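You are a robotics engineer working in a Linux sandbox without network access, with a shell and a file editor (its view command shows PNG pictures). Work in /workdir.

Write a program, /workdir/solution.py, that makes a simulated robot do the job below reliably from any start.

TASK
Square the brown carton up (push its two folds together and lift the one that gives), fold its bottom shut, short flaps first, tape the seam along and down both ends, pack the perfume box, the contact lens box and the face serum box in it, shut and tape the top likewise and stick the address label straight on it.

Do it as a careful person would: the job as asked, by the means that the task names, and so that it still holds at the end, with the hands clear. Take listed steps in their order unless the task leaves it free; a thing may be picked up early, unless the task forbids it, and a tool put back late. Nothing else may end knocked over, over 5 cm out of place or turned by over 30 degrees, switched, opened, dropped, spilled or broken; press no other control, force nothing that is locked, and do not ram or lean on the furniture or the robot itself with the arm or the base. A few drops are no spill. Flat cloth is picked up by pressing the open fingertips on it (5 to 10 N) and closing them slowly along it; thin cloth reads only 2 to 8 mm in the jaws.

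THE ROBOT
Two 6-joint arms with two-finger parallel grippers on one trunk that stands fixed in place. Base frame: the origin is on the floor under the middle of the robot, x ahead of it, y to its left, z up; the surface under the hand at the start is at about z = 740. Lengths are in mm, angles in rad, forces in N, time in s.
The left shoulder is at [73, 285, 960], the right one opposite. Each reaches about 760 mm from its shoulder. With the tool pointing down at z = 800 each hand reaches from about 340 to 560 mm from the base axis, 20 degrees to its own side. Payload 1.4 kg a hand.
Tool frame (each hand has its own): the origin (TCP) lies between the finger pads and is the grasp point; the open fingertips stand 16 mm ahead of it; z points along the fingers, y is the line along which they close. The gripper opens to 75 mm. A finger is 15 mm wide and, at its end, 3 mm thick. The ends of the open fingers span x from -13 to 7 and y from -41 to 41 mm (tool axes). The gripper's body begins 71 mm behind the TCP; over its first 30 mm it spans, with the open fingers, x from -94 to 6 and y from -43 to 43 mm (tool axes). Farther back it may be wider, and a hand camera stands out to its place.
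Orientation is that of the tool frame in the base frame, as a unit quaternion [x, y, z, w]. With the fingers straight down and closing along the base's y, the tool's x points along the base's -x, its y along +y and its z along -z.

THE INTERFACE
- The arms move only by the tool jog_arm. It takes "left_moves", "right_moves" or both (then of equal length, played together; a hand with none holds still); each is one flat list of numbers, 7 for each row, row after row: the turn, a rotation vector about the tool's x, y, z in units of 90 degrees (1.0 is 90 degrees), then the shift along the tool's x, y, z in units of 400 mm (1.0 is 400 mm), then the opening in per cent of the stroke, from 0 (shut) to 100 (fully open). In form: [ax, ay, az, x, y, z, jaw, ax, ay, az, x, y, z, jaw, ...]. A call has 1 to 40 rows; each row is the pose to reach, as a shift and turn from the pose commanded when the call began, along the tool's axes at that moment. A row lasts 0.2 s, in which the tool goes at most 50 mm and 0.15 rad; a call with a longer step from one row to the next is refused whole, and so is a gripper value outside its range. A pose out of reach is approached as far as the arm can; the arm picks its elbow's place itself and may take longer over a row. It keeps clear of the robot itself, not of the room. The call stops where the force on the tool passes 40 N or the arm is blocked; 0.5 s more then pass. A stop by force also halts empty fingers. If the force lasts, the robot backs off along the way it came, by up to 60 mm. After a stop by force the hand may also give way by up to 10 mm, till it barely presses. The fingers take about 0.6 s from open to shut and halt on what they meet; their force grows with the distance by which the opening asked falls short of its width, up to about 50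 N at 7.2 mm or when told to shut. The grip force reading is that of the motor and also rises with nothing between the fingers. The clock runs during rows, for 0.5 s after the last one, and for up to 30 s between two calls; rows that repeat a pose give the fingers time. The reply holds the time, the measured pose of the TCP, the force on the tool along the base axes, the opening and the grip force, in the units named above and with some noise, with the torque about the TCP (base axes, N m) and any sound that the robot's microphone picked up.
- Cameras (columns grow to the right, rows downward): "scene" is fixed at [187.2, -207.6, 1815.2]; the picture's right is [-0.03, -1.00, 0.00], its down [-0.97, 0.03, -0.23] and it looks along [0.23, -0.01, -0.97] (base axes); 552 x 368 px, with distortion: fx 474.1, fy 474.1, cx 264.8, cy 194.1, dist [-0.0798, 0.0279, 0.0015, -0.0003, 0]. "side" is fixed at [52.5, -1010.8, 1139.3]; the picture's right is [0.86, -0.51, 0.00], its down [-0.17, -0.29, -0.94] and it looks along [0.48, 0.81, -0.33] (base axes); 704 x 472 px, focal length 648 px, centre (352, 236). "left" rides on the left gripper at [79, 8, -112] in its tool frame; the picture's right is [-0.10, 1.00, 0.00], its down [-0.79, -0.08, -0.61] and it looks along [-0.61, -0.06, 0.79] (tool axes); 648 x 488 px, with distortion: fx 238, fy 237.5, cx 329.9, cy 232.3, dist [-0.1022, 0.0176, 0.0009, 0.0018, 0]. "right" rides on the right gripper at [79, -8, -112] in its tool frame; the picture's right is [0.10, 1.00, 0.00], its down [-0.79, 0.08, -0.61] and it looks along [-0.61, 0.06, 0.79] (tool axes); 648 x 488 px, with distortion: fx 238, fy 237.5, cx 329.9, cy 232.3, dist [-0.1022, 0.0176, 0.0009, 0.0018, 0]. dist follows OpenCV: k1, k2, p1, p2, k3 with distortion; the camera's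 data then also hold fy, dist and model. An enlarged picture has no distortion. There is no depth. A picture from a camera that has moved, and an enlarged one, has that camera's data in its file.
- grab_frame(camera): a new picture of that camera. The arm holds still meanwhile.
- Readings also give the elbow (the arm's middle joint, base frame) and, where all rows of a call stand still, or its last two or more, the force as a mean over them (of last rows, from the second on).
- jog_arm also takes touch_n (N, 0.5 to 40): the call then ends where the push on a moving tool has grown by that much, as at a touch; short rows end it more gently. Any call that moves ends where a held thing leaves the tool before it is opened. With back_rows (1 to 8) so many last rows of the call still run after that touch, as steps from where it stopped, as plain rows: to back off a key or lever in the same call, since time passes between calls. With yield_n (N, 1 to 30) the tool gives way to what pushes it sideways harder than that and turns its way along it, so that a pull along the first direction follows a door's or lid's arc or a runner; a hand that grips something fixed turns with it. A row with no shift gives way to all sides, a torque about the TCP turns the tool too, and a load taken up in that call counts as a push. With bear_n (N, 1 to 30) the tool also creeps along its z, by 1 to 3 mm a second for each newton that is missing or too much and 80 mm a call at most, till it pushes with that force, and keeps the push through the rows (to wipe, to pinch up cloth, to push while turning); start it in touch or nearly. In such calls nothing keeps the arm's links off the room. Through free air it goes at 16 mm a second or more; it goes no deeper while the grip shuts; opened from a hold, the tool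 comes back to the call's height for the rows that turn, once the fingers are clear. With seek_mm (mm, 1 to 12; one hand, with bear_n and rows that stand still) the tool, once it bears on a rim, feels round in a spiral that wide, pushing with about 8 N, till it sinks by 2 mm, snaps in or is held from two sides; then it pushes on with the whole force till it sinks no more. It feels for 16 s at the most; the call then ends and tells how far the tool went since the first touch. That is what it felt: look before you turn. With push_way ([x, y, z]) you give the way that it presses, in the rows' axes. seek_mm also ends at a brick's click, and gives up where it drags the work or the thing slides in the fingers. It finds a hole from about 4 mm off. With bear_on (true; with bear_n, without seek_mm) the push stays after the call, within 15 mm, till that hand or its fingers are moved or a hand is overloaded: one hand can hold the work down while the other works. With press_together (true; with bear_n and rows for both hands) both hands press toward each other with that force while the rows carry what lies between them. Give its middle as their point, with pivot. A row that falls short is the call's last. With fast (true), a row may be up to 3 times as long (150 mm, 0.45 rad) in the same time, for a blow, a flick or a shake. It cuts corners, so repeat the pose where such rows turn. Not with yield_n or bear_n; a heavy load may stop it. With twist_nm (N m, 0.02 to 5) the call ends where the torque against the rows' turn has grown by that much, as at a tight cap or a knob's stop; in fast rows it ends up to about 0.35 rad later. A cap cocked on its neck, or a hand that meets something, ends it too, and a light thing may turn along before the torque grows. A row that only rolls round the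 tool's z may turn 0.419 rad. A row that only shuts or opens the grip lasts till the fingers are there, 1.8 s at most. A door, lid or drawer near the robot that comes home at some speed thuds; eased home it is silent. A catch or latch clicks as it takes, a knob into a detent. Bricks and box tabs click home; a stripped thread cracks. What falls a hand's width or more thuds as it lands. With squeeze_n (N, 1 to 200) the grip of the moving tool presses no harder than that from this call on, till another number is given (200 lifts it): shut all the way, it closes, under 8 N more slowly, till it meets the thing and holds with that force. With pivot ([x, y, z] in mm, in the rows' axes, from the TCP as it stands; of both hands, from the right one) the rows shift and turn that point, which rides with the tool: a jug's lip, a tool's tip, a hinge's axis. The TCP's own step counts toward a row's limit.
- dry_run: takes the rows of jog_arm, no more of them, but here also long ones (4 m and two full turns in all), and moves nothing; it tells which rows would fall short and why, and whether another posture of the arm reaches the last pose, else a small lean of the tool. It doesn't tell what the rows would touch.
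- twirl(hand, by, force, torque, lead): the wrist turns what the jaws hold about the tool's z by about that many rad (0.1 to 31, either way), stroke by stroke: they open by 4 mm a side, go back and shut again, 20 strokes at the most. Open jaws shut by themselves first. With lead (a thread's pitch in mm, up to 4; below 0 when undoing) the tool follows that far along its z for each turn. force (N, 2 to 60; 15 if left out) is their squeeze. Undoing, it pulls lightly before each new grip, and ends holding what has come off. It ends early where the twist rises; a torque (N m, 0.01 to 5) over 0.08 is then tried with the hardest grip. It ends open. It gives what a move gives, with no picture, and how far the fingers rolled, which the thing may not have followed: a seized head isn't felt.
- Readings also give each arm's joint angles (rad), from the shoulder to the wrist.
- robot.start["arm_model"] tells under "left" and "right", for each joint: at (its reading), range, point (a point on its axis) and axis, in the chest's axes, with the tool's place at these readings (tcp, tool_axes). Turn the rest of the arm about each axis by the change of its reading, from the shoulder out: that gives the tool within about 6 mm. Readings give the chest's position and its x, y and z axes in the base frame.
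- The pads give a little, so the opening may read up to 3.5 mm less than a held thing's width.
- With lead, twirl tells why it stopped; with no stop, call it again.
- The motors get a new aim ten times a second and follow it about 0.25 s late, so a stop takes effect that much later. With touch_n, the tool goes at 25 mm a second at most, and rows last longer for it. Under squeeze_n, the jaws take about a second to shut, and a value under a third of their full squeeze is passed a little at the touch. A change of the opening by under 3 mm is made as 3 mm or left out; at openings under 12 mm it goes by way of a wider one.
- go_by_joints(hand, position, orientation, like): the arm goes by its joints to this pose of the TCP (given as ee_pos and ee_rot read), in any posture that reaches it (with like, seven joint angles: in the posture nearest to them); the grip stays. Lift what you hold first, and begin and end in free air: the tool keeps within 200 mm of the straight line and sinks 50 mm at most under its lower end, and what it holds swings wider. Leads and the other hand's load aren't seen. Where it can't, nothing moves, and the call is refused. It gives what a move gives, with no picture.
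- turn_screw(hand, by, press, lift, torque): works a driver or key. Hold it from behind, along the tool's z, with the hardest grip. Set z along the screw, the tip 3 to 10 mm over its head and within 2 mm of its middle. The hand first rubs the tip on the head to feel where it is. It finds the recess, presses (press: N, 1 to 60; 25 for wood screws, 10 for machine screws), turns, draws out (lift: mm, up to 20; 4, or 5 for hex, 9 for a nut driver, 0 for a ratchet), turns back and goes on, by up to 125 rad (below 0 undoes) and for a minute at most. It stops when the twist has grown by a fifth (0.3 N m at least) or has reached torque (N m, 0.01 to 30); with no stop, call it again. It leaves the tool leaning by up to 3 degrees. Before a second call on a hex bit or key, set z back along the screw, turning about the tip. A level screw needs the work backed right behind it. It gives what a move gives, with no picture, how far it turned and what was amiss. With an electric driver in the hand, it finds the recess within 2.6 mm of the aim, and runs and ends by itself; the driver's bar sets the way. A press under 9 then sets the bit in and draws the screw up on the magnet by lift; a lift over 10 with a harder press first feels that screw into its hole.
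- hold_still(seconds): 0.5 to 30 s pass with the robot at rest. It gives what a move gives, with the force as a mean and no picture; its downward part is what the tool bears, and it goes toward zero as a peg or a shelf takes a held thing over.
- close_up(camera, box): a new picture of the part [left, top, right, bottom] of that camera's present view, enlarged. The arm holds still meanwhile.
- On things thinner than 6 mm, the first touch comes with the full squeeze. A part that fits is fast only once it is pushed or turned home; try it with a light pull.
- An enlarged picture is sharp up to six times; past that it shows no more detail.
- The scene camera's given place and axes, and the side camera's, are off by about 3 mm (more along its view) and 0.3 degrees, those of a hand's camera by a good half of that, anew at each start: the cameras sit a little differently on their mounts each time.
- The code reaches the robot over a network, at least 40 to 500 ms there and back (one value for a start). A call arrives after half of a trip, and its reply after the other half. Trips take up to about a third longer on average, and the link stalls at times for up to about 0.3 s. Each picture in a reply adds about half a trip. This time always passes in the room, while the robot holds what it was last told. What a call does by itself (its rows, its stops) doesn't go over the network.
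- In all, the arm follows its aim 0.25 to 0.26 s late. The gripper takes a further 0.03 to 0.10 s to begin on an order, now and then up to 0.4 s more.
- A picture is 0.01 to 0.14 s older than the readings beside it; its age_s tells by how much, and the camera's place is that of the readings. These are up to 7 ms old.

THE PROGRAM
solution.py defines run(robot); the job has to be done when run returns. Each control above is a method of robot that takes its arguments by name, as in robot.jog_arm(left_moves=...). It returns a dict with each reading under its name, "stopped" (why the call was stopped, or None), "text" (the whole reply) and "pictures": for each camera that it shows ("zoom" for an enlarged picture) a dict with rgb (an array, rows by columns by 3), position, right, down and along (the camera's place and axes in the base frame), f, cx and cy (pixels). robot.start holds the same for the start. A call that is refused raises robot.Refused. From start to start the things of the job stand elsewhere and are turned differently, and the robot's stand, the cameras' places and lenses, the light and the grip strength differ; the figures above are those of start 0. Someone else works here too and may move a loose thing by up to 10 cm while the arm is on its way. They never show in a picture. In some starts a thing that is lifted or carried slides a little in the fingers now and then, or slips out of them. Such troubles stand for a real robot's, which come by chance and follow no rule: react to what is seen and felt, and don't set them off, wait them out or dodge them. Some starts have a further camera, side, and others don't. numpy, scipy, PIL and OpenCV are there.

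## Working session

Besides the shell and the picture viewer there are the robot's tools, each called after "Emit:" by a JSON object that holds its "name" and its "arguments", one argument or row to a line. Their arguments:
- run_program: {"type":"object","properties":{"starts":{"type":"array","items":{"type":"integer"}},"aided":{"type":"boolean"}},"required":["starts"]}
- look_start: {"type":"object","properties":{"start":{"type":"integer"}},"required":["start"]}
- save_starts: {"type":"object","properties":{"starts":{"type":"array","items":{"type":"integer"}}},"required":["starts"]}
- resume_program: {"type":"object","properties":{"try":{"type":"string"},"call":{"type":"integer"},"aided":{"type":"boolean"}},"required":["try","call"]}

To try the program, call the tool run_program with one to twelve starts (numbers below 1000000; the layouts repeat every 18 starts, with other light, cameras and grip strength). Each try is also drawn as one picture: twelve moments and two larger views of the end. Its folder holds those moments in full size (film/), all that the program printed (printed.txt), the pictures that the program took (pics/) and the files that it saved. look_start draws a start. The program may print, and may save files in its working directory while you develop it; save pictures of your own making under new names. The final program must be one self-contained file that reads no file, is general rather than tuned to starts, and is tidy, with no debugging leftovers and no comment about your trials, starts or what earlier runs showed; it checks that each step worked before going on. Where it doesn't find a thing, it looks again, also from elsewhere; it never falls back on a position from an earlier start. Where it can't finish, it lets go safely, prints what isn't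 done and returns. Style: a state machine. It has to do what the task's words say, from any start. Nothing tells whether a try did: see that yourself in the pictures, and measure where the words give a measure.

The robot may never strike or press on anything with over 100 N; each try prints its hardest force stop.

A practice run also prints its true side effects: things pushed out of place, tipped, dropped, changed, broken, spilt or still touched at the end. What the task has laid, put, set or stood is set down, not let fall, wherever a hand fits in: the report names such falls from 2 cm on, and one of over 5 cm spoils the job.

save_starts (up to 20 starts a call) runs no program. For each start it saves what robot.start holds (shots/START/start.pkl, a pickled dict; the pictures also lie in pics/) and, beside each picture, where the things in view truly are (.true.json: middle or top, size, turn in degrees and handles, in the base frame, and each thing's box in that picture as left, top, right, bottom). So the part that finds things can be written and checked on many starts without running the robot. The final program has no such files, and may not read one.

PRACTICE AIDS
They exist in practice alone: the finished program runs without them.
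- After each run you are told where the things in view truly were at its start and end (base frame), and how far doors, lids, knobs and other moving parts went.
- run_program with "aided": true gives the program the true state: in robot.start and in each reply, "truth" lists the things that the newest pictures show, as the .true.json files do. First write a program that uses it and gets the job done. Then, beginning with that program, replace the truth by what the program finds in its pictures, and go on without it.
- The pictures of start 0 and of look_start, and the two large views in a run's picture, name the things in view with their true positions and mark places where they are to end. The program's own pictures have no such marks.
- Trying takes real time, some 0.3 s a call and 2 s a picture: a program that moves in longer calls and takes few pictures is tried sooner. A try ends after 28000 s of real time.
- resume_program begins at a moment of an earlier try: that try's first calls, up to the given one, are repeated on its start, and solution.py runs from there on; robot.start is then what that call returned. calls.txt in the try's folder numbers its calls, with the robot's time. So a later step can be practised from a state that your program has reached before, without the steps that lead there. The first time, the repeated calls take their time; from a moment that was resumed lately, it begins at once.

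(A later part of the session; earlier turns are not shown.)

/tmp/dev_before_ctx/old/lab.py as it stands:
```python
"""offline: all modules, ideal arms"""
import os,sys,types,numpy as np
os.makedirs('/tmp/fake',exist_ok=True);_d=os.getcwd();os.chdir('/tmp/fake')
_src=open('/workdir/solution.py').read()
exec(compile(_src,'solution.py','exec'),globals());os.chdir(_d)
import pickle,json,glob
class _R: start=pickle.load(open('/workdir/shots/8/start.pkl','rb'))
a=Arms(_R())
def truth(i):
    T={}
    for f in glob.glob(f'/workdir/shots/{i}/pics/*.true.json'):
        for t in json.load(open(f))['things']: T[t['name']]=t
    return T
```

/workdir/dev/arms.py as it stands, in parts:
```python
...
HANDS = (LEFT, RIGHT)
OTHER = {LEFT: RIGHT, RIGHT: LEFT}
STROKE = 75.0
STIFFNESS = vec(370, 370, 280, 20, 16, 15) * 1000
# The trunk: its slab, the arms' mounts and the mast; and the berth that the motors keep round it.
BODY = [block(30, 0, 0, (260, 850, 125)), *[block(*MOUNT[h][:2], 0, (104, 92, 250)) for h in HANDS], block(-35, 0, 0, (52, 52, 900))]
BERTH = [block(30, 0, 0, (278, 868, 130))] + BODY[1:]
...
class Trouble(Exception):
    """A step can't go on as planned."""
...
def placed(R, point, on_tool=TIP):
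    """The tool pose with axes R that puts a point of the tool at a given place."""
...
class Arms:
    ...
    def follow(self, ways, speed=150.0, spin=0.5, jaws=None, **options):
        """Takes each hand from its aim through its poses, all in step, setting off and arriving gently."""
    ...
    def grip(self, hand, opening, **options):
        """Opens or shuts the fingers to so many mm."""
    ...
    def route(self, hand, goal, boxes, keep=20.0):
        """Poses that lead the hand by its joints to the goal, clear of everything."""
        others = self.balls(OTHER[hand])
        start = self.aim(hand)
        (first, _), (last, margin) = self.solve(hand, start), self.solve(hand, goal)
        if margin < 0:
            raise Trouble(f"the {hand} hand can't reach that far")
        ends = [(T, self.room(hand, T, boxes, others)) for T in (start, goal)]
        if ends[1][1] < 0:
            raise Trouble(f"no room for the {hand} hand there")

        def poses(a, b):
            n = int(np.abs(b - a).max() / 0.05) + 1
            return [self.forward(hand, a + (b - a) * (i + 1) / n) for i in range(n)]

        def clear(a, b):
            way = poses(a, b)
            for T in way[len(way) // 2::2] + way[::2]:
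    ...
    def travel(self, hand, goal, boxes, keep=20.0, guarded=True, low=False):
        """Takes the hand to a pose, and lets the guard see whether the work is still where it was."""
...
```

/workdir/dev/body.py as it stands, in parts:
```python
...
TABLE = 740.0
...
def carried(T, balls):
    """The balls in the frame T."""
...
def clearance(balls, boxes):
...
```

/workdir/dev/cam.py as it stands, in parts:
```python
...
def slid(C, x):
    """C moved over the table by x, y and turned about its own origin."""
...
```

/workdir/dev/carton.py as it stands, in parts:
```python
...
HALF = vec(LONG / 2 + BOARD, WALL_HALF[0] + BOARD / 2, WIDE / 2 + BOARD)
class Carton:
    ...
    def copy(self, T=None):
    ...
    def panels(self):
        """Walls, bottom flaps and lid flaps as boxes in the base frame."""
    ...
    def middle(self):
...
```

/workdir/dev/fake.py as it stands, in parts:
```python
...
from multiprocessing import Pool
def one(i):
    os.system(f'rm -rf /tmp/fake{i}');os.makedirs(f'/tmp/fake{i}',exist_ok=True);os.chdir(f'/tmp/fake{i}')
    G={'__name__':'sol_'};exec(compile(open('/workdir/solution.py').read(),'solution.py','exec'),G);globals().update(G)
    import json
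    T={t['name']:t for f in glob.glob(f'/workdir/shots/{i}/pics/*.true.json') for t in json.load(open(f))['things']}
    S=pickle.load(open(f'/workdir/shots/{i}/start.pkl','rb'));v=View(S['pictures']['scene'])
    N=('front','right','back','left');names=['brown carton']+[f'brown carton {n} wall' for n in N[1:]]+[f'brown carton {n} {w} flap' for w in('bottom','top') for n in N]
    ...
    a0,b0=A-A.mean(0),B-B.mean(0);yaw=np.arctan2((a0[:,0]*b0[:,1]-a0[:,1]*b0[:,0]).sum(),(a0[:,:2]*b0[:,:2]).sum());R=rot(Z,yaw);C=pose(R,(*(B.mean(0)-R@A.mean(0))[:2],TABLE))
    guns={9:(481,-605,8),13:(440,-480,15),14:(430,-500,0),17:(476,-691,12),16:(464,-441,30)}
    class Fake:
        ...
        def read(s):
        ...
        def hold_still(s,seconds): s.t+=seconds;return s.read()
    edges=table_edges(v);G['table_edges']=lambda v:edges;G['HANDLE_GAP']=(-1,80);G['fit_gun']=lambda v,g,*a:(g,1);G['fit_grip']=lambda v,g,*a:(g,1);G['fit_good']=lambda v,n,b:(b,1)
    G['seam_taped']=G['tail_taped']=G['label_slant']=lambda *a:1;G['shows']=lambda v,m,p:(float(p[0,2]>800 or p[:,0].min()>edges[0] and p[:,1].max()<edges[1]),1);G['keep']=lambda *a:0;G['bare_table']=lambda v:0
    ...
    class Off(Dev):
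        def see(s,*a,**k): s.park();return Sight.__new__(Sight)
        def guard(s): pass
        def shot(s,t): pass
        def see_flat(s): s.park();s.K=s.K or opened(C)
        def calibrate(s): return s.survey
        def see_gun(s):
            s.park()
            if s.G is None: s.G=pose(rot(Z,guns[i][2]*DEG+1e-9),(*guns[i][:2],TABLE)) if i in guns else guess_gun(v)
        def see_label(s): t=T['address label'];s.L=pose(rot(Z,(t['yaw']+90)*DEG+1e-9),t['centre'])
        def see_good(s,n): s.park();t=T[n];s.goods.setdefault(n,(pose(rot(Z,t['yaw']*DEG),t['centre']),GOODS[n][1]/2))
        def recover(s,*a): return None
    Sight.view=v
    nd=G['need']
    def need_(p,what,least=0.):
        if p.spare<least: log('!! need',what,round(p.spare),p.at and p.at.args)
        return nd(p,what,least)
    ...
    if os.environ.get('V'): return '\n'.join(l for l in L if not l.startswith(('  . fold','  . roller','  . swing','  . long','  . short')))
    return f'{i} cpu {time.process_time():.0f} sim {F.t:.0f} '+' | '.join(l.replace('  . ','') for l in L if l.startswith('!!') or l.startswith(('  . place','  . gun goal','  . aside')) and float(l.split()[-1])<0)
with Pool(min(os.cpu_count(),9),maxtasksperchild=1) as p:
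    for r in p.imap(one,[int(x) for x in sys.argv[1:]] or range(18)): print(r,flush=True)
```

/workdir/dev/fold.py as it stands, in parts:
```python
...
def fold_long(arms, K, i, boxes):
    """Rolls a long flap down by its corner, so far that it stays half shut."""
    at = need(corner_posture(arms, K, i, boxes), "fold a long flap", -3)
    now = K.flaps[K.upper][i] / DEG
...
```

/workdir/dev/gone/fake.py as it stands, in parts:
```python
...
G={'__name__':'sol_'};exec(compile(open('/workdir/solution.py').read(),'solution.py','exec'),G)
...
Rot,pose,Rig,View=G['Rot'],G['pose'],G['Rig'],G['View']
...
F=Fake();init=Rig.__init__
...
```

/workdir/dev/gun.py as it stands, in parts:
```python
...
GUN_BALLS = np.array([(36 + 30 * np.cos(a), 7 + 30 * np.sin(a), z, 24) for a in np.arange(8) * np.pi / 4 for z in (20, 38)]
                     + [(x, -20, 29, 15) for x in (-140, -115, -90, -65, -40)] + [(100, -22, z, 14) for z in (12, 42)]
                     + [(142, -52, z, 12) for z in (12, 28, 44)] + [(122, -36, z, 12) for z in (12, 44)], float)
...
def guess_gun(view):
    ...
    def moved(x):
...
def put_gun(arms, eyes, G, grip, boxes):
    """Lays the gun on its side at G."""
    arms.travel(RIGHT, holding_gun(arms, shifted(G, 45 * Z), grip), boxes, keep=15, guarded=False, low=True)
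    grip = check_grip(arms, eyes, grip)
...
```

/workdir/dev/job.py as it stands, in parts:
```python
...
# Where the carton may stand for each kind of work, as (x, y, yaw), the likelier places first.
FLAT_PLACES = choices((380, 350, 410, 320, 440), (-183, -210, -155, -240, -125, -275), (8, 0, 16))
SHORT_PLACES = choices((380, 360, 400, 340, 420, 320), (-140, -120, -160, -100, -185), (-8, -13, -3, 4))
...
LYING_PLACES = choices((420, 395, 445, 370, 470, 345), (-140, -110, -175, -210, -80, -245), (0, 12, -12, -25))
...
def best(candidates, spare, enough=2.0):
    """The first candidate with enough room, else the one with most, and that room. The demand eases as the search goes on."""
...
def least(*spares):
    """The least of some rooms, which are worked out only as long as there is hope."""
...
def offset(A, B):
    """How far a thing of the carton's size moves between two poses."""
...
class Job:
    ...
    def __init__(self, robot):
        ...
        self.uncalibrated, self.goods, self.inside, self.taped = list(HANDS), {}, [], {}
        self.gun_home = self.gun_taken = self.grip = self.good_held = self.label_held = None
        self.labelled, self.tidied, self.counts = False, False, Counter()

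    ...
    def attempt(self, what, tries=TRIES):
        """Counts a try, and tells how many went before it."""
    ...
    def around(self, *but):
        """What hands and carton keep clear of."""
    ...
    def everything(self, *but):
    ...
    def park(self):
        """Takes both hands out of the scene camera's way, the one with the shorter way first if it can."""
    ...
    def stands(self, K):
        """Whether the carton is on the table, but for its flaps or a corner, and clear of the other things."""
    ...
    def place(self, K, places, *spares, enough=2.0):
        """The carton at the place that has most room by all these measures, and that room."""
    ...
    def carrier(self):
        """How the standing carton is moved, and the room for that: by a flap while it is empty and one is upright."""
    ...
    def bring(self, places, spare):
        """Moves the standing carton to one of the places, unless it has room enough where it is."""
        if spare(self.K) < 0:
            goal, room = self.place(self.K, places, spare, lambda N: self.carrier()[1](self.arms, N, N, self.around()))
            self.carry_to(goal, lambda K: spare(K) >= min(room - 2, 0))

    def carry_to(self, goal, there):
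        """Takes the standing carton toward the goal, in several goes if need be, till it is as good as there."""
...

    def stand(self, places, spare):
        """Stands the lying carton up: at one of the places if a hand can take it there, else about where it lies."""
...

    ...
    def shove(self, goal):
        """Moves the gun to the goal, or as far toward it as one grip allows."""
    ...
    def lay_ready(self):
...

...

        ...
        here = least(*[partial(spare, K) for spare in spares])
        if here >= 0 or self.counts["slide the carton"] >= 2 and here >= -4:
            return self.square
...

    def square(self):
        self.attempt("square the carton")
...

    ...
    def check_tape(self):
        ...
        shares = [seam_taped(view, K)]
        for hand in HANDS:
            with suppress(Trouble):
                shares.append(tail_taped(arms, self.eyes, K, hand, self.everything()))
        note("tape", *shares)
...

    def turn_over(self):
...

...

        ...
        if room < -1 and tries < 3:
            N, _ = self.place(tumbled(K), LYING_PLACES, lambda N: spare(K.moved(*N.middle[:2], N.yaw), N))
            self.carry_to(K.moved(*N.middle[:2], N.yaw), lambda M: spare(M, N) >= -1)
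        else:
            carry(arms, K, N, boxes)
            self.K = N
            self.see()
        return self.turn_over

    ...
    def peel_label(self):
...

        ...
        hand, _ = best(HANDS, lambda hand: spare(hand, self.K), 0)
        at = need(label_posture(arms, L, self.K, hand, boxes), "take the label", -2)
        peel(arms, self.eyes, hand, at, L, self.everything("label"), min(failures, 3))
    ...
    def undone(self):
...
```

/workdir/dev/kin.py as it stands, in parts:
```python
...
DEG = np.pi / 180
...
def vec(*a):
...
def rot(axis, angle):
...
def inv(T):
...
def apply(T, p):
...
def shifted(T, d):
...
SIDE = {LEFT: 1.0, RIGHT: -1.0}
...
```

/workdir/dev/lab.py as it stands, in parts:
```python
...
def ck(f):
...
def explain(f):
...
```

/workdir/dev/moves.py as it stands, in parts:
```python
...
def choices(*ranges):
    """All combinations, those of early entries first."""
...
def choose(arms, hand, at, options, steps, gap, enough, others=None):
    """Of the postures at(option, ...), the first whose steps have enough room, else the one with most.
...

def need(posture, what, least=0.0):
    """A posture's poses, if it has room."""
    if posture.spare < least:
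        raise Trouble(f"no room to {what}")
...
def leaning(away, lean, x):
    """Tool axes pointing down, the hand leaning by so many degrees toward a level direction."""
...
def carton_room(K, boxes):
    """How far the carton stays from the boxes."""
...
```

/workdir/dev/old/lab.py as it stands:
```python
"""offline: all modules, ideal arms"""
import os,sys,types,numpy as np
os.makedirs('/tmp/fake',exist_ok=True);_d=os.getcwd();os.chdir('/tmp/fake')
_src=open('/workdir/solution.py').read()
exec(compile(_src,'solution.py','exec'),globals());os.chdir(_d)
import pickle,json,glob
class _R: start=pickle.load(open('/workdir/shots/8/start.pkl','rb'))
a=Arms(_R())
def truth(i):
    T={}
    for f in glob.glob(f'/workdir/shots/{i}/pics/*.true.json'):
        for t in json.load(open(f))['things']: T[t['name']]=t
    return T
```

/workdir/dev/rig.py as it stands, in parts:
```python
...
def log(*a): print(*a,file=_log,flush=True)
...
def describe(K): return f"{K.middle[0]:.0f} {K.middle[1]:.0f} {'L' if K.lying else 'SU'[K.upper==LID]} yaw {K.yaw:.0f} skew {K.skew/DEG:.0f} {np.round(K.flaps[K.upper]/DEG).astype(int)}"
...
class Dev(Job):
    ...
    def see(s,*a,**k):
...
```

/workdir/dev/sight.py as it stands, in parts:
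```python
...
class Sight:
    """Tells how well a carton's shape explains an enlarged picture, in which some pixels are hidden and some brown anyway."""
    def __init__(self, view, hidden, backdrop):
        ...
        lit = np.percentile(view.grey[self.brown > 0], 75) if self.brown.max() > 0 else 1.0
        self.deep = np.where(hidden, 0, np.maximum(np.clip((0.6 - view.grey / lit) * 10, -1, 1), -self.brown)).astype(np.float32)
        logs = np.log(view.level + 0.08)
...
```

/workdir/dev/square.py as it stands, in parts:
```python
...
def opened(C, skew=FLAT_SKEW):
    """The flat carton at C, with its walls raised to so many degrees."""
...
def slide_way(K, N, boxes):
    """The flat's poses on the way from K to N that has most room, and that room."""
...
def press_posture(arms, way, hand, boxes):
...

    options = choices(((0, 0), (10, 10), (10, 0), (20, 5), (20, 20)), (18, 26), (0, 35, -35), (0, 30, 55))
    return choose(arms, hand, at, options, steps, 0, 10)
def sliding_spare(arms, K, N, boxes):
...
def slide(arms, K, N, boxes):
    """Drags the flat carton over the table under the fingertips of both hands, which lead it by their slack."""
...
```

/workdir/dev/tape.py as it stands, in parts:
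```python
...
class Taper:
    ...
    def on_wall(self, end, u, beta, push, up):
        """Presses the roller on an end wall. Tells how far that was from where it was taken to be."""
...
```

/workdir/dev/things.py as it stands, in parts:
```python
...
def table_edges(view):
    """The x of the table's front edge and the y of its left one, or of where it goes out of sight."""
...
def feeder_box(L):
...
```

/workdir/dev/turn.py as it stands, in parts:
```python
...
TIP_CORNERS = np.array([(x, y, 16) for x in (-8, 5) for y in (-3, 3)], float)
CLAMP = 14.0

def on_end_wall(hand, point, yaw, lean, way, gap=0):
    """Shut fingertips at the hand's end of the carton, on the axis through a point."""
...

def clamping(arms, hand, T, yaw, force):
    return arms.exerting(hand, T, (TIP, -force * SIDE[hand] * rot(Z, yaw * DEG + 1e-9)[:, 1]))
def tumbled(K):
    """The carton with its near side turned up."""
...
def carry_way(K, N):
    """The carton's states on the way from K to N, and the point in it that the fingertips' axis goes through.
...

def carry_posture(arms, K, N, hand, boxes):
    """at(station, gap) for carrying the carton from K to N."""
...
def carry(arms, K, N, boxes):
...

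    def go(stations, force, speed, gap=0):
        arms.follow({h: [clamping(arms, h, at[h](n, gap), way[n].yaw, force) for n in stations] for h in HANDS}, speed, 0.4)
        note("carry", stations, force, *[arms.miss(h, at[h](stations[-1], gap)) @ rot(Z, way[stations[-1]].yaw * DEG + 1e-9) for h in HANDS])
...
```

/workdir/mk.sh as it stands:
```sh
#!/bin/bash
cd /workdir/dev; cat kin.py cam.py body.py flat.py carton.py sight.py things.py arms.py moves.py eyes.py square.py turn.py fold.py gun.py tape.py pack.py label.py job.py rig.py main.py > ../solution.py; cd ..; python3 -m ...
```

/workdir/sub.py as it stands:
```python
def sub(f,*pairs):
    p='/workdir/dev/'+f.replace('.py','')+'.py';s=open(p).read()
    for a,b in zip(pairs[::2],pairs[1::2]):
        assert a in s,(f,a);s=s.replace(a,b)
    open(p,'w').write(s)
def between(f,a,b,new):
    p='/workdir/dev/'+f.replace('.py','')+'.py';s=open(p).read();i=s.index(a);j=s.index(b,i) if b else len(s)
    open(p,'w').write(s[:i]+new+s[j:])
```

```bash
cd /workdir && cat > /tmp/e.py <<'E'
from sub import *
sub('sight','np.clip((0.6 - view.grey / lit) * 10, -1, 1)','np.clip((0.6 - view.grey / lit) * 10, -0.3, 1)')
sub('moves','''def need(posture, what, least=0.0):
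    """A posture's poses, if it has room."""
    if posture.spare < least:''','''def need(posture, what):
    """A posture's poses, if it has room."""
    if posture.spare < TIGHT:''')
sub('arms','STROKE = 75.0\n','STROKE = 75.0\n# The shapes are drawn on the safe side: where nothing better is to be had, they may overlap by this much.\nTIGHT = -5.5\n',
 '        if ends[1][1] < 0:\n','        if ends[1][1] < TIGHT - 2:\n')
sub('fold','"fold a long flap", -3)','"fold a long flap")')
sub('job','"take the label", -2)','"take the label")')
sub('gun','''    """Lays the gun on its side at G."""
''','''    """Lays the gun on its side at G, where it has lain before."""
    boxes = [box for box in boxes if clearance(carried(inv(G), GUN_BALLS), [box]) > TIGHT]
''')
# staging
between('job','    def carry_to(self, goal, there):','    def stand(self, places, spare):','''    def stage(self, goal, way_spare):
        """The goal if the carton can be taken there in one go, else a place on the way."""
        arms, K, boxes = self.arms, self.K, self.around()
        (x, y, _), (dx, dy, _), turn = goal.middle, K.middle - goal.middle, K.yaw - goal.yaw
        stages = choices(x + vec(0, -20, dx / 2, -40, dx), y + vec(0, dy / 2, dy), goal.yaw + turn * vec(0, 0.5, 0.75, 1))
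        stages = [goal] + [N for N in (K.moved(*stage) for stage in stages[1:]) if offset(N.T, K.T) > 25 and self.stands(N)]
        return best(stages, lambda N: least(lambda: way_spare(arms, K, N, boxes),
                                            lambda: max(way_spare(arms, N, goal, boxes), -3) + 1), 0)[0]

    def carry_to(self, goal, there):
        """Takes the standing carton toward the goal, in several goes if need be, till it is as good as there."""
        for _ in range(5):
            if there(self.K) or offset(self.K.T, goal.T) < 8:
                return
            move, way_spare = self.carrier()
            N = self.stage(goal, way_spare)
            move(self.arms, self.K, N, self.around())
            self.K = N
            self.see(10 * (not self.taped), 8)
        raise Trouble("the carton didn't get to its place")

''')
between('job','        if here >= 0 or self.counts["slide the carton"]','    def square(self):','''        if here >= 0:
            return self.square
        goal, room = self.place(K, FLAT_PLACES, *spares, lambda N: max(sliding_spare(arms, K, N, boxes) + 5, 3), enough=7)
        if here >= min(room, 0) - 2 * self.counts["slide the carton"]:
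            return self.square
        self.attempt("slide the carton")
        N = self.stage(goal, sliding_spare)
        slide(arms, K, N, boxes)
        self.K = N
        return self.lay_ready

''')
sub('job','FLAT_PLACES = choices((380, 350, 410, 320, 440), (-183, -210, -155, -240, -125, -275), (8, 0, 16))','FLAT_PLACES = choices((380, 350, 410, 320, 440, 300), (-183, -210, -155, -240, -125, -275, -300), (8, 0, 16))')
between('turn','def on_end_wall(','def clamping(','''def on_wall(hand, point, yaw, half, lean, way):
    """Shut fingertips so far to the hand's side of a point, on the level axis that is turned by yaw."""
    far, left = rot(Z, yaw * DEG + 1e-9).T[:2]
    own = SIDE[hand] * left
    away = own * np.cos(way * DEG) - far * np.sin(way * DEG)
    R = leaning(away, lean, np.cross(Z, away) * SIDE[hand])
    corner = TIP_CORNERS[np.argmax(TIP_CORNERS @ R.T @ (1e-3 * R[:, 0] - own))]
    return placed(R, point + own * half, corner)


''')
between('turn','def carry_posture(','    def go(stations, force, speed, gap=0):','''def carry_posture(arms, K, N, hand, boxes, across):
    """For carrying the carton from K to N by its short walls, or across by its long ones; at(station, gap, force)."""
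    way, hub = carry_way(K, N)

    def at(option, n, gap=0, force=0):
        yaw = way[n].yaw - 90 * np.sign(K.yaw) * across
        T = on_wall(hand, apply(way[n].T, hub), yaw, HALF[2 * across] + gap, *option)
        return clamping(arms, hand, T, yaw, force) if force else T

    def steps(at):
        return ([(at(n, 22), boxes + way[n].panels(), []) for n in (0, -1)]
                + [(at(n), boxes, way[n].panels()) for n in (0, 2, -1)]
                + [(at(n, 0, CLAMP), [], []) for n in (1, 3)])

    return choose(arms, hand, at, choices((42, 48, 36, 55, 62), (15, 0, 30, 45, -15, 60)), steps, 0, 8)


def carry_postures(arms, K, N, boxes):
    """Both hands' postures: on the long walls only where the carton is turned too far for the short ones."""
    def spare(postures):
        return min(posture.spare for posture in postures.values())

    usual = {h: carry_posture(arms, K, N, h, boxes, False) for h in HANDS}
    if spare(usual) >= 0 or abs(K.yaw) < 45 or N.lying:
        return usual
    return max(usual, {h: carry_posture(arms, K, N, h, boxes, True) for h in HANDS}, key=spare)


def carry_spare(arms, K, N, boxes):
    room = min(carton_room(M, boxes) for M in carry_way(K, N)[0][1:])
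    return min(room - 3, *(posture.spare - 2 for posture in carry_postures(arms, K, N, boxes).values()))


def carry(arms, K, N, boxes):
    """Lifts the carton between the two hands and sets it down as N."""
    way, _ = carry_way(K, N)
    at = {h: need(posture, "carry the carton") for h, posture in carry_postures(arms, K, N, boxes).items()}

''')
between('turn','        arms.follow({h: [clamping(arms, h, at[h](n, gap), way[n].yaw, force)','    for hand in HANDS:\n        arms.grip(hand, 0, squeeze_n=200)\n        arms.travel(hand, at[hand](0, 22)','''        arms.follow({h: [at[h](n, gap, force) for n in stations] for h in HANDS}, speed, 0.4)

''')
E
PYTHONPATH=. python3 /tmp/e.py; grep -n 'need(.*, -[0-9]\|on_wall\|on_end_wall\|clamping(' dev/*.py | cut -c1-170; cat dev/tape.py
```

```text
dev/tape.py:87:    def on_wall(self, end, u, beta, push, up):
dev/tape.py:126:            self.meet(self.on_wall, RIGHT, -START, -30, push, 0)
dev/tape.py:128:                self.on_wall(RIGHT, *stop)
dev/tape.py:157:        pin = need(pin_posture(arms, self.K, self.grip, self.boxes), "hold the carton down", -10)
dev/tape.py:176:        self.meet(self.on_wall, LEFT, -8, HEELED, 6, 0)
dev/tape.py:178:            self.on_wall(LEFT, u, HEELED, 6, -1.5)
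dev/turn.py:8:def on_wall(hand, point, yaw, half, lean, way):
dev/turn.py:18:def clamping(arms, hand, T, yaw, force):
dev/turn.py:52:        T = on_wall(hand, apply(way[n].T, hub), yaw, HALF[2 * across] + gap, *option)
dev/turn.py:53:        return clamping(arms, hand, T, yaw, force) if force else T

# ---------------------------------------------------------------- taping

PAST_END, START, TAIL, HEELED = HALF[0] + 12, 53.0, 46.0, 60.0


def gun_at(K, s, u, beta):
    """The gun with its roller s to the left of the carton's middle and u over its top, tilted by beta from hanging."""
    nose = -Z * np.cos(beta * DEG) - K.left * np.sin(beta * DEG)
    return placed(frame(-K.far, nose), K.middle + s * K.left + (HALF[1] + u) * Z, ROLLER)


def straddle_posture(arms, K, boxes):
    """The open left hand astride the seam; at(height)."""

    def at(lean, up):
        return placed(leaning(K.left, lean, K.left), K.middle + 60 * K.left + (WALL_HALF[0] + BOARD / 2 + up) * Z, (5, 0, 16))

    return choose(arms, LEFT, at, (35, 45, 25), lambda at: [(at(up), boxes, []) for up in (70, 0)], 75, 12)


def pin_posture(arms, K, grip, boxes):
    """The left fingertips on the far flap, out of the gun's way; at(height)."""
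    sweep = np.vstack([arms.balls(RIGHT, gun_at(K, *stop) @ grip, 22) for stop in
                       ((0, 12, 0), (50, 12, 10), (100, 5, 30), (125, 10, 46), (120, -55, 50), (125, -55, 15))])

    def at(option, up):
        s, lean, way, spin = option
        away = K.left * np.cos(way * DEG) + K.far * np.sin(way * DEG)
        return placed(leaning(away, lean, away) @ rot(Z, spin * DEG), K.middle + s * K.left + 56 * K.far + (HALF[1] + up) * Z, (3, 0, 16))

    options = choices((20, 0, 40), (45, 38), (45, 60, 75), (-45, -70, -90))
    return choose(arms, LEFT, at, options, lambda at: [(at(up), boxes, []) for up in (30, -12)], 0, 15, sweep)


def taping_spare(arms, K, boxes):
    """The least room that the hands have in taping a carton that stands there."""
    held, arms.load[RIGHT] = arms.load[RIGHT], carried(TAPING_GRIP, GUN_BALLS)
    stops = ((-160, -START, -30), (-PAST_END, -START, -30), (-PAST_END, 25, -15), (-60, 12, -6), (0, 12, 0), (45, 12, 10), (95, 12, 30),
             (PAST_END + 10, 15, 50), (PAST_END - 25, -TAIL, HEELED), (PAST_END, -TAIL, 26), (PAST_END + 28, 60, 15))
    steps = [(gun_at(K, *stop) @ TAPING_GRIP, boxes, []) for stop in stops]
    wrist = max(arms.solve(RIGHT, T)[0][4] for T, _, _ in steps) / DEG
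    spare = [score(arms, RIGHT, steps, 22, None, 20, -np.inf) - 8, 2 * (163 - wrist)]
    if min(spare) > -10:
        spare += [straddle_posture(arms, K, boxes).spare - 6, pin_posture(arms, K, TAPING_GRIP, boxes).spare - 10]
    arms.load[RIGHT] = held
    return min(spare)


class Taper:
    """Lays one strip with the gun in the right hand, from the right end wall over the seam to the left one.

    A stop of the roller is (s, u, beta, along, up): its place as in gun_at, and its push in newtons.
    The soft arm pushes as hard as meant only where it is aimed right, so the aim follows the faces as the roller feels them.
    """

    def __init__(self, arms, eyes, K, grip, boxes):
        self.arms, self.eyes, self.K, self.grip, self.boxes = arms, eyes, K, grip, boxes
        self.axes = np.column_stack([K.far, K.left, Z])
        self.aside = self.top = 0.0
        self.walls = {end: SIDE[end] * PAST_END for end in (LEFT, RIGHT)}

    def aim(self, s, u, beta, along=0, up=0):
        pushes = (GUN_WEIGHT[0], GUN_WEIGHT[1] * Z), (ROLLER, along * self.K.left + up * Z)
        T = shifted(gun_at(self.K, s, u + self.top, beta), self.aside * self.K.far) @ self.grip
        return self.arms.exerting(RIGHT, T, *[(apply(inv(self.grip), p), force) for p, force in pushes])

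    def roller(self):
        """Where the roller is: beyond the seam, to the left, above the top."""
        return (apply(self.arms.at(RIGHT) @ inv(self.grip), ROLLER) - self.K.middle) @ self.axes - (HALF[1] + self.top) * Z

    def lead(self, *stop, speed=30):
        """Takes the roller to a stop and tells where it got to."""
        self.arms.move(RIGHT, self.aim(*stop), speed=speed)
        self.aside -= 0.4 * np.clip(self.roller()[0], -6, 6)
        self.grip = check_grip(self.arms, self.eyes, self.grip)
        note("roller", np.round(stop).astype(int), self.roller(), round(self.top), round(self.aside))
        return self.roller()

    def reach(self, s, u, beta, way, there):
        """Leads the roller on, against the tape's pull, till it is there."""
        for pull in (0.5, 2, 3.5, 5):
            if there(self.lead(s, u, beta, *np.multiply(way, pull))):
                return
        raise Trouble("the roller didn't get round the corner")

    def on_wall(self, end, u, beta, push, up):
        """Presses the roller on an end wall. Tells how far that was from where it was taken to be."""
        before, drawn = self.walls[end], SIDE[end] * PAST_END
        self.walls[end] = np.clip(self.lead(before, u, beta, -SIDE[end] * push, up)[1], drawn - 16, drawn + 10)
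        return self.walls[end] - before

    def on_top(self, s, beta):
        """The same for the top."""
        before = self.top
        self.top = np.clip(before + self.lead(s, 12, beta, 0.7, -7)[2] - 12, -12, 10)
        return self.top - before

    def meet(self, press, *stop):
        """Repeats the first press on a face till the aim is right."""
        for _ in range(3):
            aside = self.aside
            if abs(press(*stop)) < 2:
                return
            self.aside = aside

    def flatten(self):
        arms = self.arms
        at = need(straddle_posture(arms, self.K, self.boxes), "hold the flaps down")
        arms.grip(LEFT, STROKE, squeeze_n=200)
        arms.travel(LEFT, at(75), self.boxes + self.K.panels(), keep=10)
        for up, gap in ((40, 75), (28, 72), (18, 62), (9, 50), (3, 40), (0, 36)):
            arms.jaw[LEFT] = gap / STROKE * 100
            arms.press_through({LEFT: [at(up)]})
        arms.move(LEFT, arms.exerting(LEFT, arms.aim(LEFT), (TIP, -9 * Z)), speed=40)
        note("flat", arms.miss(LEFT, at(0)) @ self.axes, arms.felt(LEFT, TIP) @ self.axes)
        self.K.flaps[self.K.upper][:] = np.pi / 2
        return at

    def stick(self):
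        """Presses the tape's end on the right wall and rolls up it; the tape is heard once it holds."""
        for push in (6, 8, 11):
            self.lead(-PAST_END - 22, -START, -30, speed=60)
            self.lead(-PAST_END - 10, -START, -30, speed=60)
            self.arms.heard = ""
            self.meet(self.on_wall, RIGHT, -START, -30, push, 0)
            for stop in ((-40, -28, push, 1), (-24, -26, push, 1), (-10, -22, push - 1, 1.5)):
                self.on_wall(RIGHT, *stop)
            if "rip" in self.arms.heard:
                return
        raise Trouble("the tape didn't stick to the end wall")

    def pin(self, at):
        """Moves the left hand out of the seam's way, and holds the carton down with it."""
        arms = self.arms
        arms.grip(LEFT, 0)
        arms.travel(LEFT, at(30), self.boxes + self.K.panels(), keep=10, guarded=False)
        arms.move(LEFT, at(2), speed=50)
        before = arms.miss(LEFT, at(0))
        arms.move(LEFT, arms.exerting(LEFT, at(0), (TIP, -15 * Z)), speed=40)
        sway = (arms.miss(LEFT, at(0)) - before) @ self.K.far
        note("pin", before @ self.axes, arms.miss(LEFT, at(0)) @ self.axes, arms.felt(LEFT, TIP) @ self.axes)
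        if abs(sway) > 6 and self.K.upper == BOTTOM:
            self.K.T = shifted(self.K.T, sway * self.K.far)

    def cut(self):
        """Tips the gun till its blade bites."""
        self.arms.heard = ""
        for beta in (48, 40, 32, 24):
            blade = gun_at(self.K, 0, 0, beta)[:3, :3] @ (BLADE - ROLLER) @ self.K.left
            self.lead(self.walls[LEFT] + max(0, -blade - 12), -TAIL, beta, -4.5, -1.5, speed=40)
            if "snap" in self.arms.heard:
                return

    def lay(self):
        arms = self.arms
        pin = need(pin_posture(arms, self.K, self.grip, self.boxes), "hold the carton down", -10)
        arms.travel(RIGHT, self.aim(-160, -START, -30), self.boxes + self.K.panels(), keep=20, low=True)
        astride = self.flatten()
        self.grip = check_grip(arms, self.eyes, self.grip)
        self.stick()
        wall = self.walls[RIGHT]
        self.reach(wall, 20, -15, (0, 1), lambda where: where[2] > 15)
        self.reach(wall + 20, 18, -12, (1, 0.3), lambda where: where[1] > wall + 14 and where[2] > 11)
        self.meet(self.on_top, wall + 22, -10)
        for s in np.linspace(wall + 38, 0, 5):
            self.on_top(s, s / 10)
        arms.move(LEFT, shifted(astride(45), 15 * self.K.left), speed=60)
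        self.pin(pin)
        for s, beta in ((24, 5), (48, 12), (72, 21)):
            self.on_top(s, beta)
        self.lead(92, 12, 30, 0.7, -7)
        self.lead(102, 13, 36, 0.7, 0)
        self.reach(PAST_END + 6, 13, 50, (1, 0), lambda where: where[1] > PAST_END + 2)
        self.reach(PAST_END + 6, -3, HEELED, (0.7, -1), lambda where: where[2] < 0)
        self.meet(self.on_wall, LEFT, -8, HEELED, 6, 0)
        for u in (-28, -TAIL):
            self.on_wall(LEFT, u, HEELED, 6, -1.5)
        self.cut()
        self.lead(self.walls[LEFT] + 28, -TAIL, 26)
        arms.move(LEFT, pin(30), speed=50)
        with suppress(Trouble):
            arms.travel(LEFT, PARK[LEFT], self.boxes + self.K.panels(), guarded=False)
        self.lead(self.walls[LEFT] + 28, 60, 15, speed=60)


def tape_share(view, T, x0, x1):
    """The share of a band along a face's middle that has the tape's colour, or a tinge or gloss that the board beside it lacks."""
    look = np.dstack([view.chroma, 0.6 * np.log(view.grey + 0.02)])
    sides = [np.median(view.sample(look, face(T, x0, x1, y, y + 14, 0)[None])[0], 0) for y in (-54, 40)]
    unlike = np.min([np.linalg.norm(look - side, axis=2) for side in sides], 0) > 0.08
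    return shows(view, view.mask(TAPE) | unlike & (view.grey > 0.25), face(T, x0, x1, -17, 17, 0))[0]


def seam_taped(view, K):
    """The share of tape on the piece of the seam that shows least of it."""
    top = pose(frame(Z, K.left), K.middle + HALF[1] * Z)
    return min(tape_share(view, top, s - 5, s + 5) for s in range(-95, 96, 10))


def tail_taped(arms, eyes, K, hand, boxes):
    """The share of tape, as the hand's camera sees it, on the upper part of the end wall on its side."""
    own = SIDE[hand] * K.left
    wall = pose(frame(own, -Z), K.middle + HALF[0] * own + HALF[1] * Z)
    eyes.go_looking(hand, wall[:3, 3] - 20 * Z, -own - 0.8 * Z, (200, 240, 170), boxes)
    view = eyes.look(hand)
    keep(view, "tail")
    return tape_share(view, wall, 10, 34)
```

```bash
cd /workdir && sed -i 's/def on_wall(hand/def at_wall(hand/; s/T = on_wall(hand/T = at_wall(hand/' dev/turn.py && cat > /tmp/e.py <<'E'
from sub import *
sub('moves','def need(posture, what):','def need(posture, what, least=TIGHT):','    if posture.spare < TIGHT:','    if posture.spare < least:')
sub('fake',"def one(i):\n    os.system(f'rm -rf /tmp/fake{i}');os.makedirs(f'/tmp/fake{i}',exist_ok=True);os.chdir(f'/tmp/fake{i}')",
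"def one(case):\n    i=case%18;os.system(f'rm -rf /tmp/fake{case}');os.makedirs(f'/tmp/fake{case}',exist_ok=True);os.chdir(f'/tmp/fake{case}')",
"    guns={9:","""    rng=np.random.default_rng(case);nz=float(case>=18);N_=lambda *s:nz*np.clip(rng.normal(0,1,len(s)),-2.2,2.2)*s
    drift=np.r_[N_(6,6),0];C=shifted(C,drift+np.r_[N_(2,2),0])
    for t in T.values(): t['centre']=np.array(t['centre'],float)+drift
    guns={9:""",
"    edges=table_edges(v);","    edges=table_edges(v)+drift[:2]+N_(4,4);",
"        def see(s,*a,**k): s.park();return Sight.__new__(Sight)","""        def see(s,*a,**k):
            s.park();K=s.K;last=getattr(s,'last',None);big=last is None or offset(last,K.T)>3
            d=N_(6,6,3)*(1 if big else .3);s.K=K=K.moved(K.middle[0]+d[0],K.middle[1]+d[1],K.yaw+d[2]);s.last=K.T.copy()
            f=K.flaps[K.upper]
            if nz and not K.lying: f[:]=np.where(f<.3,(N_(4,2,4,2)-(3,0,3,0))*DEG,np.where(f<1,(45+N_(3,3,3,3))*DEG,f))
            return Sight.__new__(Sight)""",
"        def see_flat(s): s.park();s.K=s.K or opened(C)","""        def see_flat(s):
            s.park();K=s.K
            if K is not None and offset(K.T,s.flat)>3: d=N_(4,4,3);K=K.moved(K.middle[0]+d[0],K.middle[1]+d[1],K.yaw+d[2])
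            s.K=K or opened(C);s.flat=s.K.T.copy()""",
"        def calibrate(s): return s.survey","""        def calibrate(s):
            s.arms.fix={h:np.r_[N_(.6,.6,.5,1.5,1.5,2.2)*DEG,N_(7,6,3)] for h in HANDS};return s.survey""",
"""            if s.G is None: s.G=pose(rot(Z,guns[i][2]*DEG+1e-9),(*guns[i][:2],TABLE)) if i in guns else guess_gun(v)""",
"""            if s.G is None: s.G=shifted(pose(rot(Z,guns[i][2]*DEG+1e-9),(*guns[i][:2],TABLE)) if i in guns else guess_gun(v),drift)
            s.G=slid(s.G,N_(2,2,1.5*DEG)+1e-9)""",
"        def recover(s,*a): return None\n","",
"    nd=G['need']\n    def need_(p,what,least=0.):\n        if p.spare<least: log('!! need',what,round(p.spare),p.at and p.at.args)",
"""    def shove(B,balls,name):
        for _ in range(50):
            a_=rng.uniform(0,6.3);M=slid(B,(*(rng.uniform(40,100)*vec(np.cos(a_),np.sin(a_))),rng.uniform(-.3,.3)))
            if M[0,3]>edges[0]+50 and clearance(carried(inv(M),balls),J.everything(name))>3: log('!! someone',name,M[:2,3]);return M
        return B
    pk,gg,left=G['pick'],G['grasp_gun'],[1]
    def pick_(arms,eyes,hand,name,box,*a):
        if nz and left[0] and rng.random()<.12:
            left[0]=0;h=box[1];J.goods[name]=shove(box[0],np.array([(x*h[0],0,0,h[1]) for x in(-1,0,1)]),name),h;raise Trouble('gone')
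        return pk(arms,eyes,hand,name,box,*a)
    def grasp_(arms,eyes,Gn,*a):
        if nz and left[0] and rng.random()<.12:
            left[0]=0;J.G=shove(Gn,GUN_BALLS,'gun');raise Trouble('gone')
        return gg(arms,eyes,Gn,*a)
    G['pick'],G['grasp_gun']=pick_,grasp_;G['print']=lambda *a:0
    nd=G['need']
    def need_(p,what,least=TIGHT):
        if p.spare<0: log('!! need',what,round(p.spare))""",
"    return f'{i} cpu {time.process_time():.0f} sim {F.t:.0f} '+' | '.join(l.replace('  . ','') for l in L if l.startswith('!!') or l.startswith(('  . place','  . gun goal','  . aside')) and float(l.split()[-1])<0)",
"""    bad=[l[3:].split(" ['")[0] for l in L if l.startswith('!!') and ' gone ' not in l];short=[f'{b}'+(f' x{bad.count(b)}' if bad.count(b)>1 else '') for b in dict.fromkeys(bad)]
    return f'{case} L{i} {"FAIL " if J.undone() else ""}{F.t:.0f}s '+' | '.join(short)[:330] if J.undone() or any(not b.startswith('someone') for b in bad) else ''""",
"    for r in p.imap(one,[int(x) for x in sys.argv[1:]] or range(18)): print(r,flush=True)","    for r in p.imap(one,[int(x) for x in sys.argv[1:]] or range(18)): r and print(r,flush=True)")
E
PYTHONPATH=. python3 /tmp/e.py && ./mk.sh && time OMP_NUM_THREADS=1 timeout 570 python3 dev/fake.py $(seq 18 35)
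```

```text
multiprocessing.pool.RemoteTraceback: 
"""
Traceback (most recent call last):
  File "/workdir/dev/fake.py", line 16, in one
    for t in T.values(): t['centre']=np.array(t['centre'],float)+drift
                                              ~^^^^^^^^^^
KeyError: 'centre'
"""

The above exception was the direct cause of the following exception:

Traceback (most recent call last):
  File "/workdir/dev/fake.py", line 98, in <module>
    for r in p.imap(one,[int(x) for x in sys.argv[1:]] or range(18)): r and print(r,flush=True)
             ~~~~~~^^^^^^^^^^^^^^^^^^^^^^^^^^^^^^^^^^^^^^^^^^^^^^^^^
KeyError: 'centre'

real	0m0.606s
user	0m0.757s
sys	0m0.198s
```

```bash
cd /workdir && sed -i "s/    for t in T.values(): t\['centre'\]=np.array(t\['centre'\],float)+drift/    for t in T.values(): t['centre']=np.array(t.get('centre',(0,0,0)),float)+drift/" dev/fake.py && time OMP_NUM_THREADS=1 python3 dev/fake.py $(seq 18 53) > /tmp/mc1.txt 2>&1; cat /tmp/mc1.txt
```

```text
multiprocessing.pool.RemoteTraceback: 
"""
Traceback (most recent call last):
  File "/workdir/dev/fake.py", line 91, in one
    try: J.run()
         ~~~~~^^
  File "solution.py", line 3199, in run
    if s.robot.n!=n: s.ck(name);log(f'{name} n={s.robot.n} t={s.robot.t:.0f} cpu={time.process_time():.0f}')
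                                ~~~^^^^^^^^^^^^^^^^^^^^^^^^^^^^^^^^^^^^^^^^^^^^^^^^^^^^^^^^^^^^^^^^^^^^^^^^^
  File "solution.py", line 3156, in log
    def log(*a): print(*a,file=_log,flush=True)
                 ~~~~~^^^^^^^^^^^^^^^^^^^^^^^^^
TypeError: one.<locals>.<lambda>() got an unexpected keyword argument 'file'

During handling of the above exception, another exception occurred:

Traceback (most recent call last):
  File "/workdir/dev/fake.py", line 92, in one
    except Exception: log('!!',traceback.format_exc()[-600:])
                      ~~~^^^^^^^^^^^^^^^^^^^^^^^^^^^^^^^^^^^^
  File "solution.py", line 3156, in log
    def log(*a): print(*a,file=_log,flush=True)
                 ~~~~~^^^^^^^^^^^^^^^^^^^^^^^^^
TypeError: one.<locals>.<lambda>() got an unexpected keyword argument 'file'
"""

The above exception was the direct cause of the following exception:

Traceback (most recent call last):
  File "/workdir/dev/fake.py", line 98, in <module>
    for r in p.imap(one,[int(x) for x in sys.argv[1:]] or range(18)): r and print(r,flush=True)
             ~~~~~~^^^^^^^^^^^^^^^^^^^^^^^^^^^^^^^^^^^^^^^^^^^^^^^^^
TypeError: one.<locals>.<lambda>() got an unexpected keyword argument 'file'
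real	0m0.632s
user	0m0.959s
sys	0m0.194s
```

```bash
cd /workdir && sed -i "s/G\['print'\]=lambda \*a:0/G['print']=lambda *a,**k:k and print(*a,**k)/" dev/fake.py && time OMP_NUM_THREADS=1 timeout 575 python3 dev/fake.py $(seq 18 35) 2>&1 | tail -30
```

```text
18 L0 1811s someone gun [ 473.  -636.6] | turn_over the carton didn't get to its place | need fold a long flap 0
23 L5 FAIL 45s need slide the carton -7 x6 | lay_ready no room to slide the carton x6 | lay_ready I didn't manage to slide the carton
real	7m47.082s
user	14m17.112s
sys	0m9.610s
```

```bash
cd /workdir && cat > /tmp/t.py <<'E'
exec(open('dev/lab.py').read())
print(open('/tmp/fake23/log.txt').read()[:700])
J=ck(sorted(glob.glob('/tmp/fake23/*.ck'),key=lambda f:int(f[:-3].split('_')[-1]))[-1]);arms,K,boxes=J.arms,J.K,J.around()
print(describe(K),J.edges,feeder_box(J.L)[0][:2,3],{h:np.r_[f[:6]/DEG,f[6:]] for h,f in J.arms.fix.items()})
for pl in ((350,-275,8),(400,-260,-8),(430,-240,-15),(420,-200,-20)):
    N=K.moved(*pl);print(pl,J.stands(N),round(sliding_spare(arms,K,N,boxes)), slide_way(K,N,boxes)[1])
explain(lambda:sliding_spare(arms,K,K.moved(430,-240,-15),boxes))
print(grep if 0 else '')
E
python3 /tmp/t.py; grep -A14 '^turn_over' /tmp/fake18/log.txt | grep -v 'carried\|down ' | head -40 | cut -c1-150
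```

```text
find_flat n=0 t=0 cpu=0
calibrate n=2 t=7 cpu=0
  . aside perfume box left [10  0  1  0] [385. 260.] 4
  . good perfume box [0. 0.] [44. 23. 18.] 1 1 1
  . good perfume box [0. 0.] [44. 23. 18.] 1 1 1
  . good perfume box [0. 0.] [44. 23. 18.] 1 1 1
  . gripped 46.0
clear_table n=17 t=32 cpu=2
  . place 350 -240 L yaw 8 skew 2 [0 0 0 0] 3
!! need slide the carton -7
!! lay_ready no room to slide the carton ['slide', 'need_', 'need'] 17
  . TROUBLE lay_ready no room to slide the carton
clear_table n=19 t=34 cpu=23
  . place 350 -240 L yaw 8 skew 2 [0 0 0 0] 3
!! need slide the carton -7
!! lay_ready no room to slide the carton ['slide', 'need_', 'need'] 19
  . TROUBLE lay_ready no room to sli
459 -266 L yaw -20 skew 2 [0 0 0 0] [201.  356.8] [544.3  11.3] {'left': array([ 0.5,  0.4,  0.4,  1.2,  0.4, -1.2, -2.1,  9. , -1.7]), 'right': array([-0.1, -0.4, -0.3, -0.5,  0.4, -0.6, -2.5, -3.7,  0.3])}
(350, -275, 8) True -9 10
(400, -260, -8) True -9 10
(430, -240, -15) True -9 10
(420, -200, -20) False -9 -7.198903488634346
left (((20, 20), 18, 35, 0),) -6.8
  0 reach -7 j2 avoid 33(box5,ball11) touch 88(box0,ball1) own 163 
  1 reach 7 j2 avoid -3(box5,ball36) touch 43(box0,ball1) own 154 
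  2 reach 49 j1 avoid 4(box6,ball36) touch 43(box0,ball1) own 169 
  3 reach 77 j1 avoid 5(box6,ball39) touch 43(box0,ball1) own 153 
  4 reach 71 j3 avoid 36(box5,ball7) touch 88(box0,ball1) own 154 
  5 reach 65 j1 avoid - touch 43(box0,ball1) own 165 
  6 reach 89 j1 avoid - touch 43(box0,ball1) own 140 
right (((0, 0), 18, 0, 0),) 10
  0 reach 81 j3 avoid 71(box0,ball57) touch 83(box0,ball0) own 179 
  1 reach 97 j3 avoid 71(box0,ball57) touch 38(box0,ball0) own 177 
  2 reach 100 j3 avoid 82(box0,ball57) touch 38(box0,ball0) own 164 
  3 reach 103 j3 avoid 93(box0,ball57) touch 38(box0,ball0) own 150 
  4 reach 87 j3 avoid 93(box0,ball57) touch 83(box0,ball0) own 159 
  5 reach 105 j3 avoid - touch 38(box0,ball0) own 153 
  6 reach 108 j3 avoid - touch 38(box0,ball0) own 139 

turn_over n=343 t=674 cpu=49
  . place 395 -245 L yaw -25 skew 90 [90 90 90 90] -1.4
  . place 395 -245 L yaw -25 skew 90 [90 90 90 90] -1.4
!! turn_over the carton didn't get to its place ['carry_to'] 408
  . TROUBLE turn_over the carton didn't get to its place
turn_over n=408 t=810 cpu=68
  . place 395 -245 L yaw -25 skew 90 [90 90 90 90] -1.4
  . place 395 -245 L yaw -25 skew 90 [90 90 90 90] -1.4
turn_over n=460 t=916 cpu=83
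  . place 395 -245 L yaw -25 skew 90 [90 90 90 90] -1.4
  . place 395 -245 L yaw -25 skew 90 [90 90 90 90] -1.4
  . place 395 -245 L yaw -25 skew 90 [90 90 90 90] -1.4
turn_over n=473 t=947 cpu=101
  . place 310 -55 U yaw -22 skew 90 [0 0 0 0] -18.4
  . place 392 -264 U yaw -25 skew 90 [0 0 0 0] 3.6
  . by flap right [50 25 20  1] 5.6
turn_over n=482 t=970 cpu=107
  . place 350 -55 U yaw -30 skew 90 [ -6  -2 -10   0] 5.8
  . by flap left [ 0 35 40  1] 8.4
  . by flap left [ 0 35 40  1] 7.0
  . aside face serum box left [10  0  1  0] [235. 170.] 1.7
  . good face serum box [0. 0.] [46. 17. 17.] 1 1 1
  . good face serum box [0. 0.] [46. 17. 17.] 1 1 1
  . good face serum box [0. 0.] [46. 17. 17.] 1 1 1
  . gripped 34.0
pack n=514 t=1042 cpu=111
  . place 330 -55 U yaw -22 skew 90 [6 4 6 2] -3.8
```

```bash
cd /workdir && cat > /tmp/e.py <<'E'
from sub import *
sub('square','choices(((0, 0), (10, 10), (10, 0), (20, 5), (20, 20)), (18, 26), (0, 35, -35), (0, 30, 55))','choices(((0, 0), (10, 10), (10, 0), (20, 5), (20, 20), (32, 20)), (18, 26, 35), (0, 35, -35), (0, 30, 55, 85))')
sub('job','''        if spare(self.K) < 0:
            goal, room''','''        if spare(self.K) < (-4 if self.brought is places else 0):
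            goal, room''','''            self.carry_to(goal, lambda K: spare(K) >= min(room - 2, 0))
''','''            self.carry_to(goal, spare, room)
            self.brought = places
''','''    def carry_to(self, goal, there):
        """Takes the standing carton toward the goal, in several goes if need be, till it is as good as there."""
        for _ in range(5):
            if there(self.K) or offset''','''    def carry_to(self, goal, spare, room):
        """Takes the standing carton toward the goal, in several goes if need be, till it has about the room that it would have there."""
        for goes in range(6):
            if spare(self.K) >= min(room - 2, 0) - 1.5 * max(goes - 1, 0) or offset''',
'self.gun_home = self.gun_taken = self.grip = self.good_held = self.label_held = None','self.gun_home = self.gun_taken = self.grip = self.good_held = self.label_held = self.brought = None',
'''            N, _ = self.place(tumbled(K), LYING_PLACES, lambda N: spare(K.moved(*N.middle[:2], N.yaw), N))
            self.carry_to(K.moved(*N.middle[:2], N.yaw), lambda M: spare(M, N) >= -1)
        else:
            carry(arms, K, N, boxes)
            self.K = N
            self.see()
''','''            goal, more = self.place(tumbled(K), LYING_PLACES, lambda N: spare(K.moved(*N.middle[:2], N.yaw), N))
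            if more > room + 2:
                self.carry_to(K.moved(*goal.middle[:2], goal.yaw), lambda M: spare(M, goal), more)
                return self.turn_over
        carry(arms, K, N, boxes)
        self.K = N
        self.see()
''')
E
PYTHONPATH=. python3 /tmp/e.py && ./mk.sh && cat > mc.sh <<'E'
#!/bin/bash
cd /workdir; OMP_NUM_THREADS=1 python3 dev/fake.py "$@" > /tmp/mc.txt 2>&1; cat /tmp/mc.txt
E
chmod +x mc.sh; ./mc.sh 18 23 $(seq 36 89)
```

```text
Still running in the background as job /tmp/bash_jobs.1000/0f9e2be2721c (pid 7064).
```

```bash
cd /workdir && for s in 3007 3009 3010 3012 3017 3018 3021 3023; do echo "$s $(grep -h '\. tape \|slant\|^!!' runs/095_start$s/log.txt | cut -c1-110 | tr '\n' '|')"; done; ls runs/095_start3009/*tail* | wc -l
```

```text
3007   . tape 1.0 1.0|!! pack the boxes in the carton leave no room ['put_in'] 635|  . tape 1.0 1.0 1.0|  . slant 0.84|
3009   . tape 1.0 1.0 1.0|  . tape 1.0 0.01 1.0|  . tape 1.0 1.0 1.0|!! peel_label stopped in row 1 (left hand): the held thing left the tool ['peel', 'grip', 'play'] 1003|  . slant 0.51|
3010 !! tape stopped in row 8 (right hand): the held thing left the tool ['take_gun', 'move', 'follow', 'play'] 360|  . tape 1.0 1.0 1.0|  . tape 1.0 0.0 1.0|  . tape 1.0 1.0 1.0|  . slant 0.95|
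3012   . tape 1.0 1.0 1.0|!! pack the contact lens box isn't where it was ['put_aside', 'take', 'pick'] 443|  . tape 1.0 1.0 1.0|  . slant 0.29|
3017   . tape 1.0 1.0 1.0|  . tape 1.0 1.0 1.0|  . slant 0.39|
3018 !! clear_table the contact lens box isn't where it was ['put_aside', 'take', 'pick'] 56|  . tape 1.0 1.0 1.0|  . tape 1.0 1.0 1.0|  . slant 1.2|
3021   . tape 1.0 1.0 1.0|  . tape 1.0 1.0 1.0|  . slant 0.35|
3023   . tape 1.0 1.0 1.0|  . tape 1.0 1.0 1.0|  . slant 1.2|
6
```

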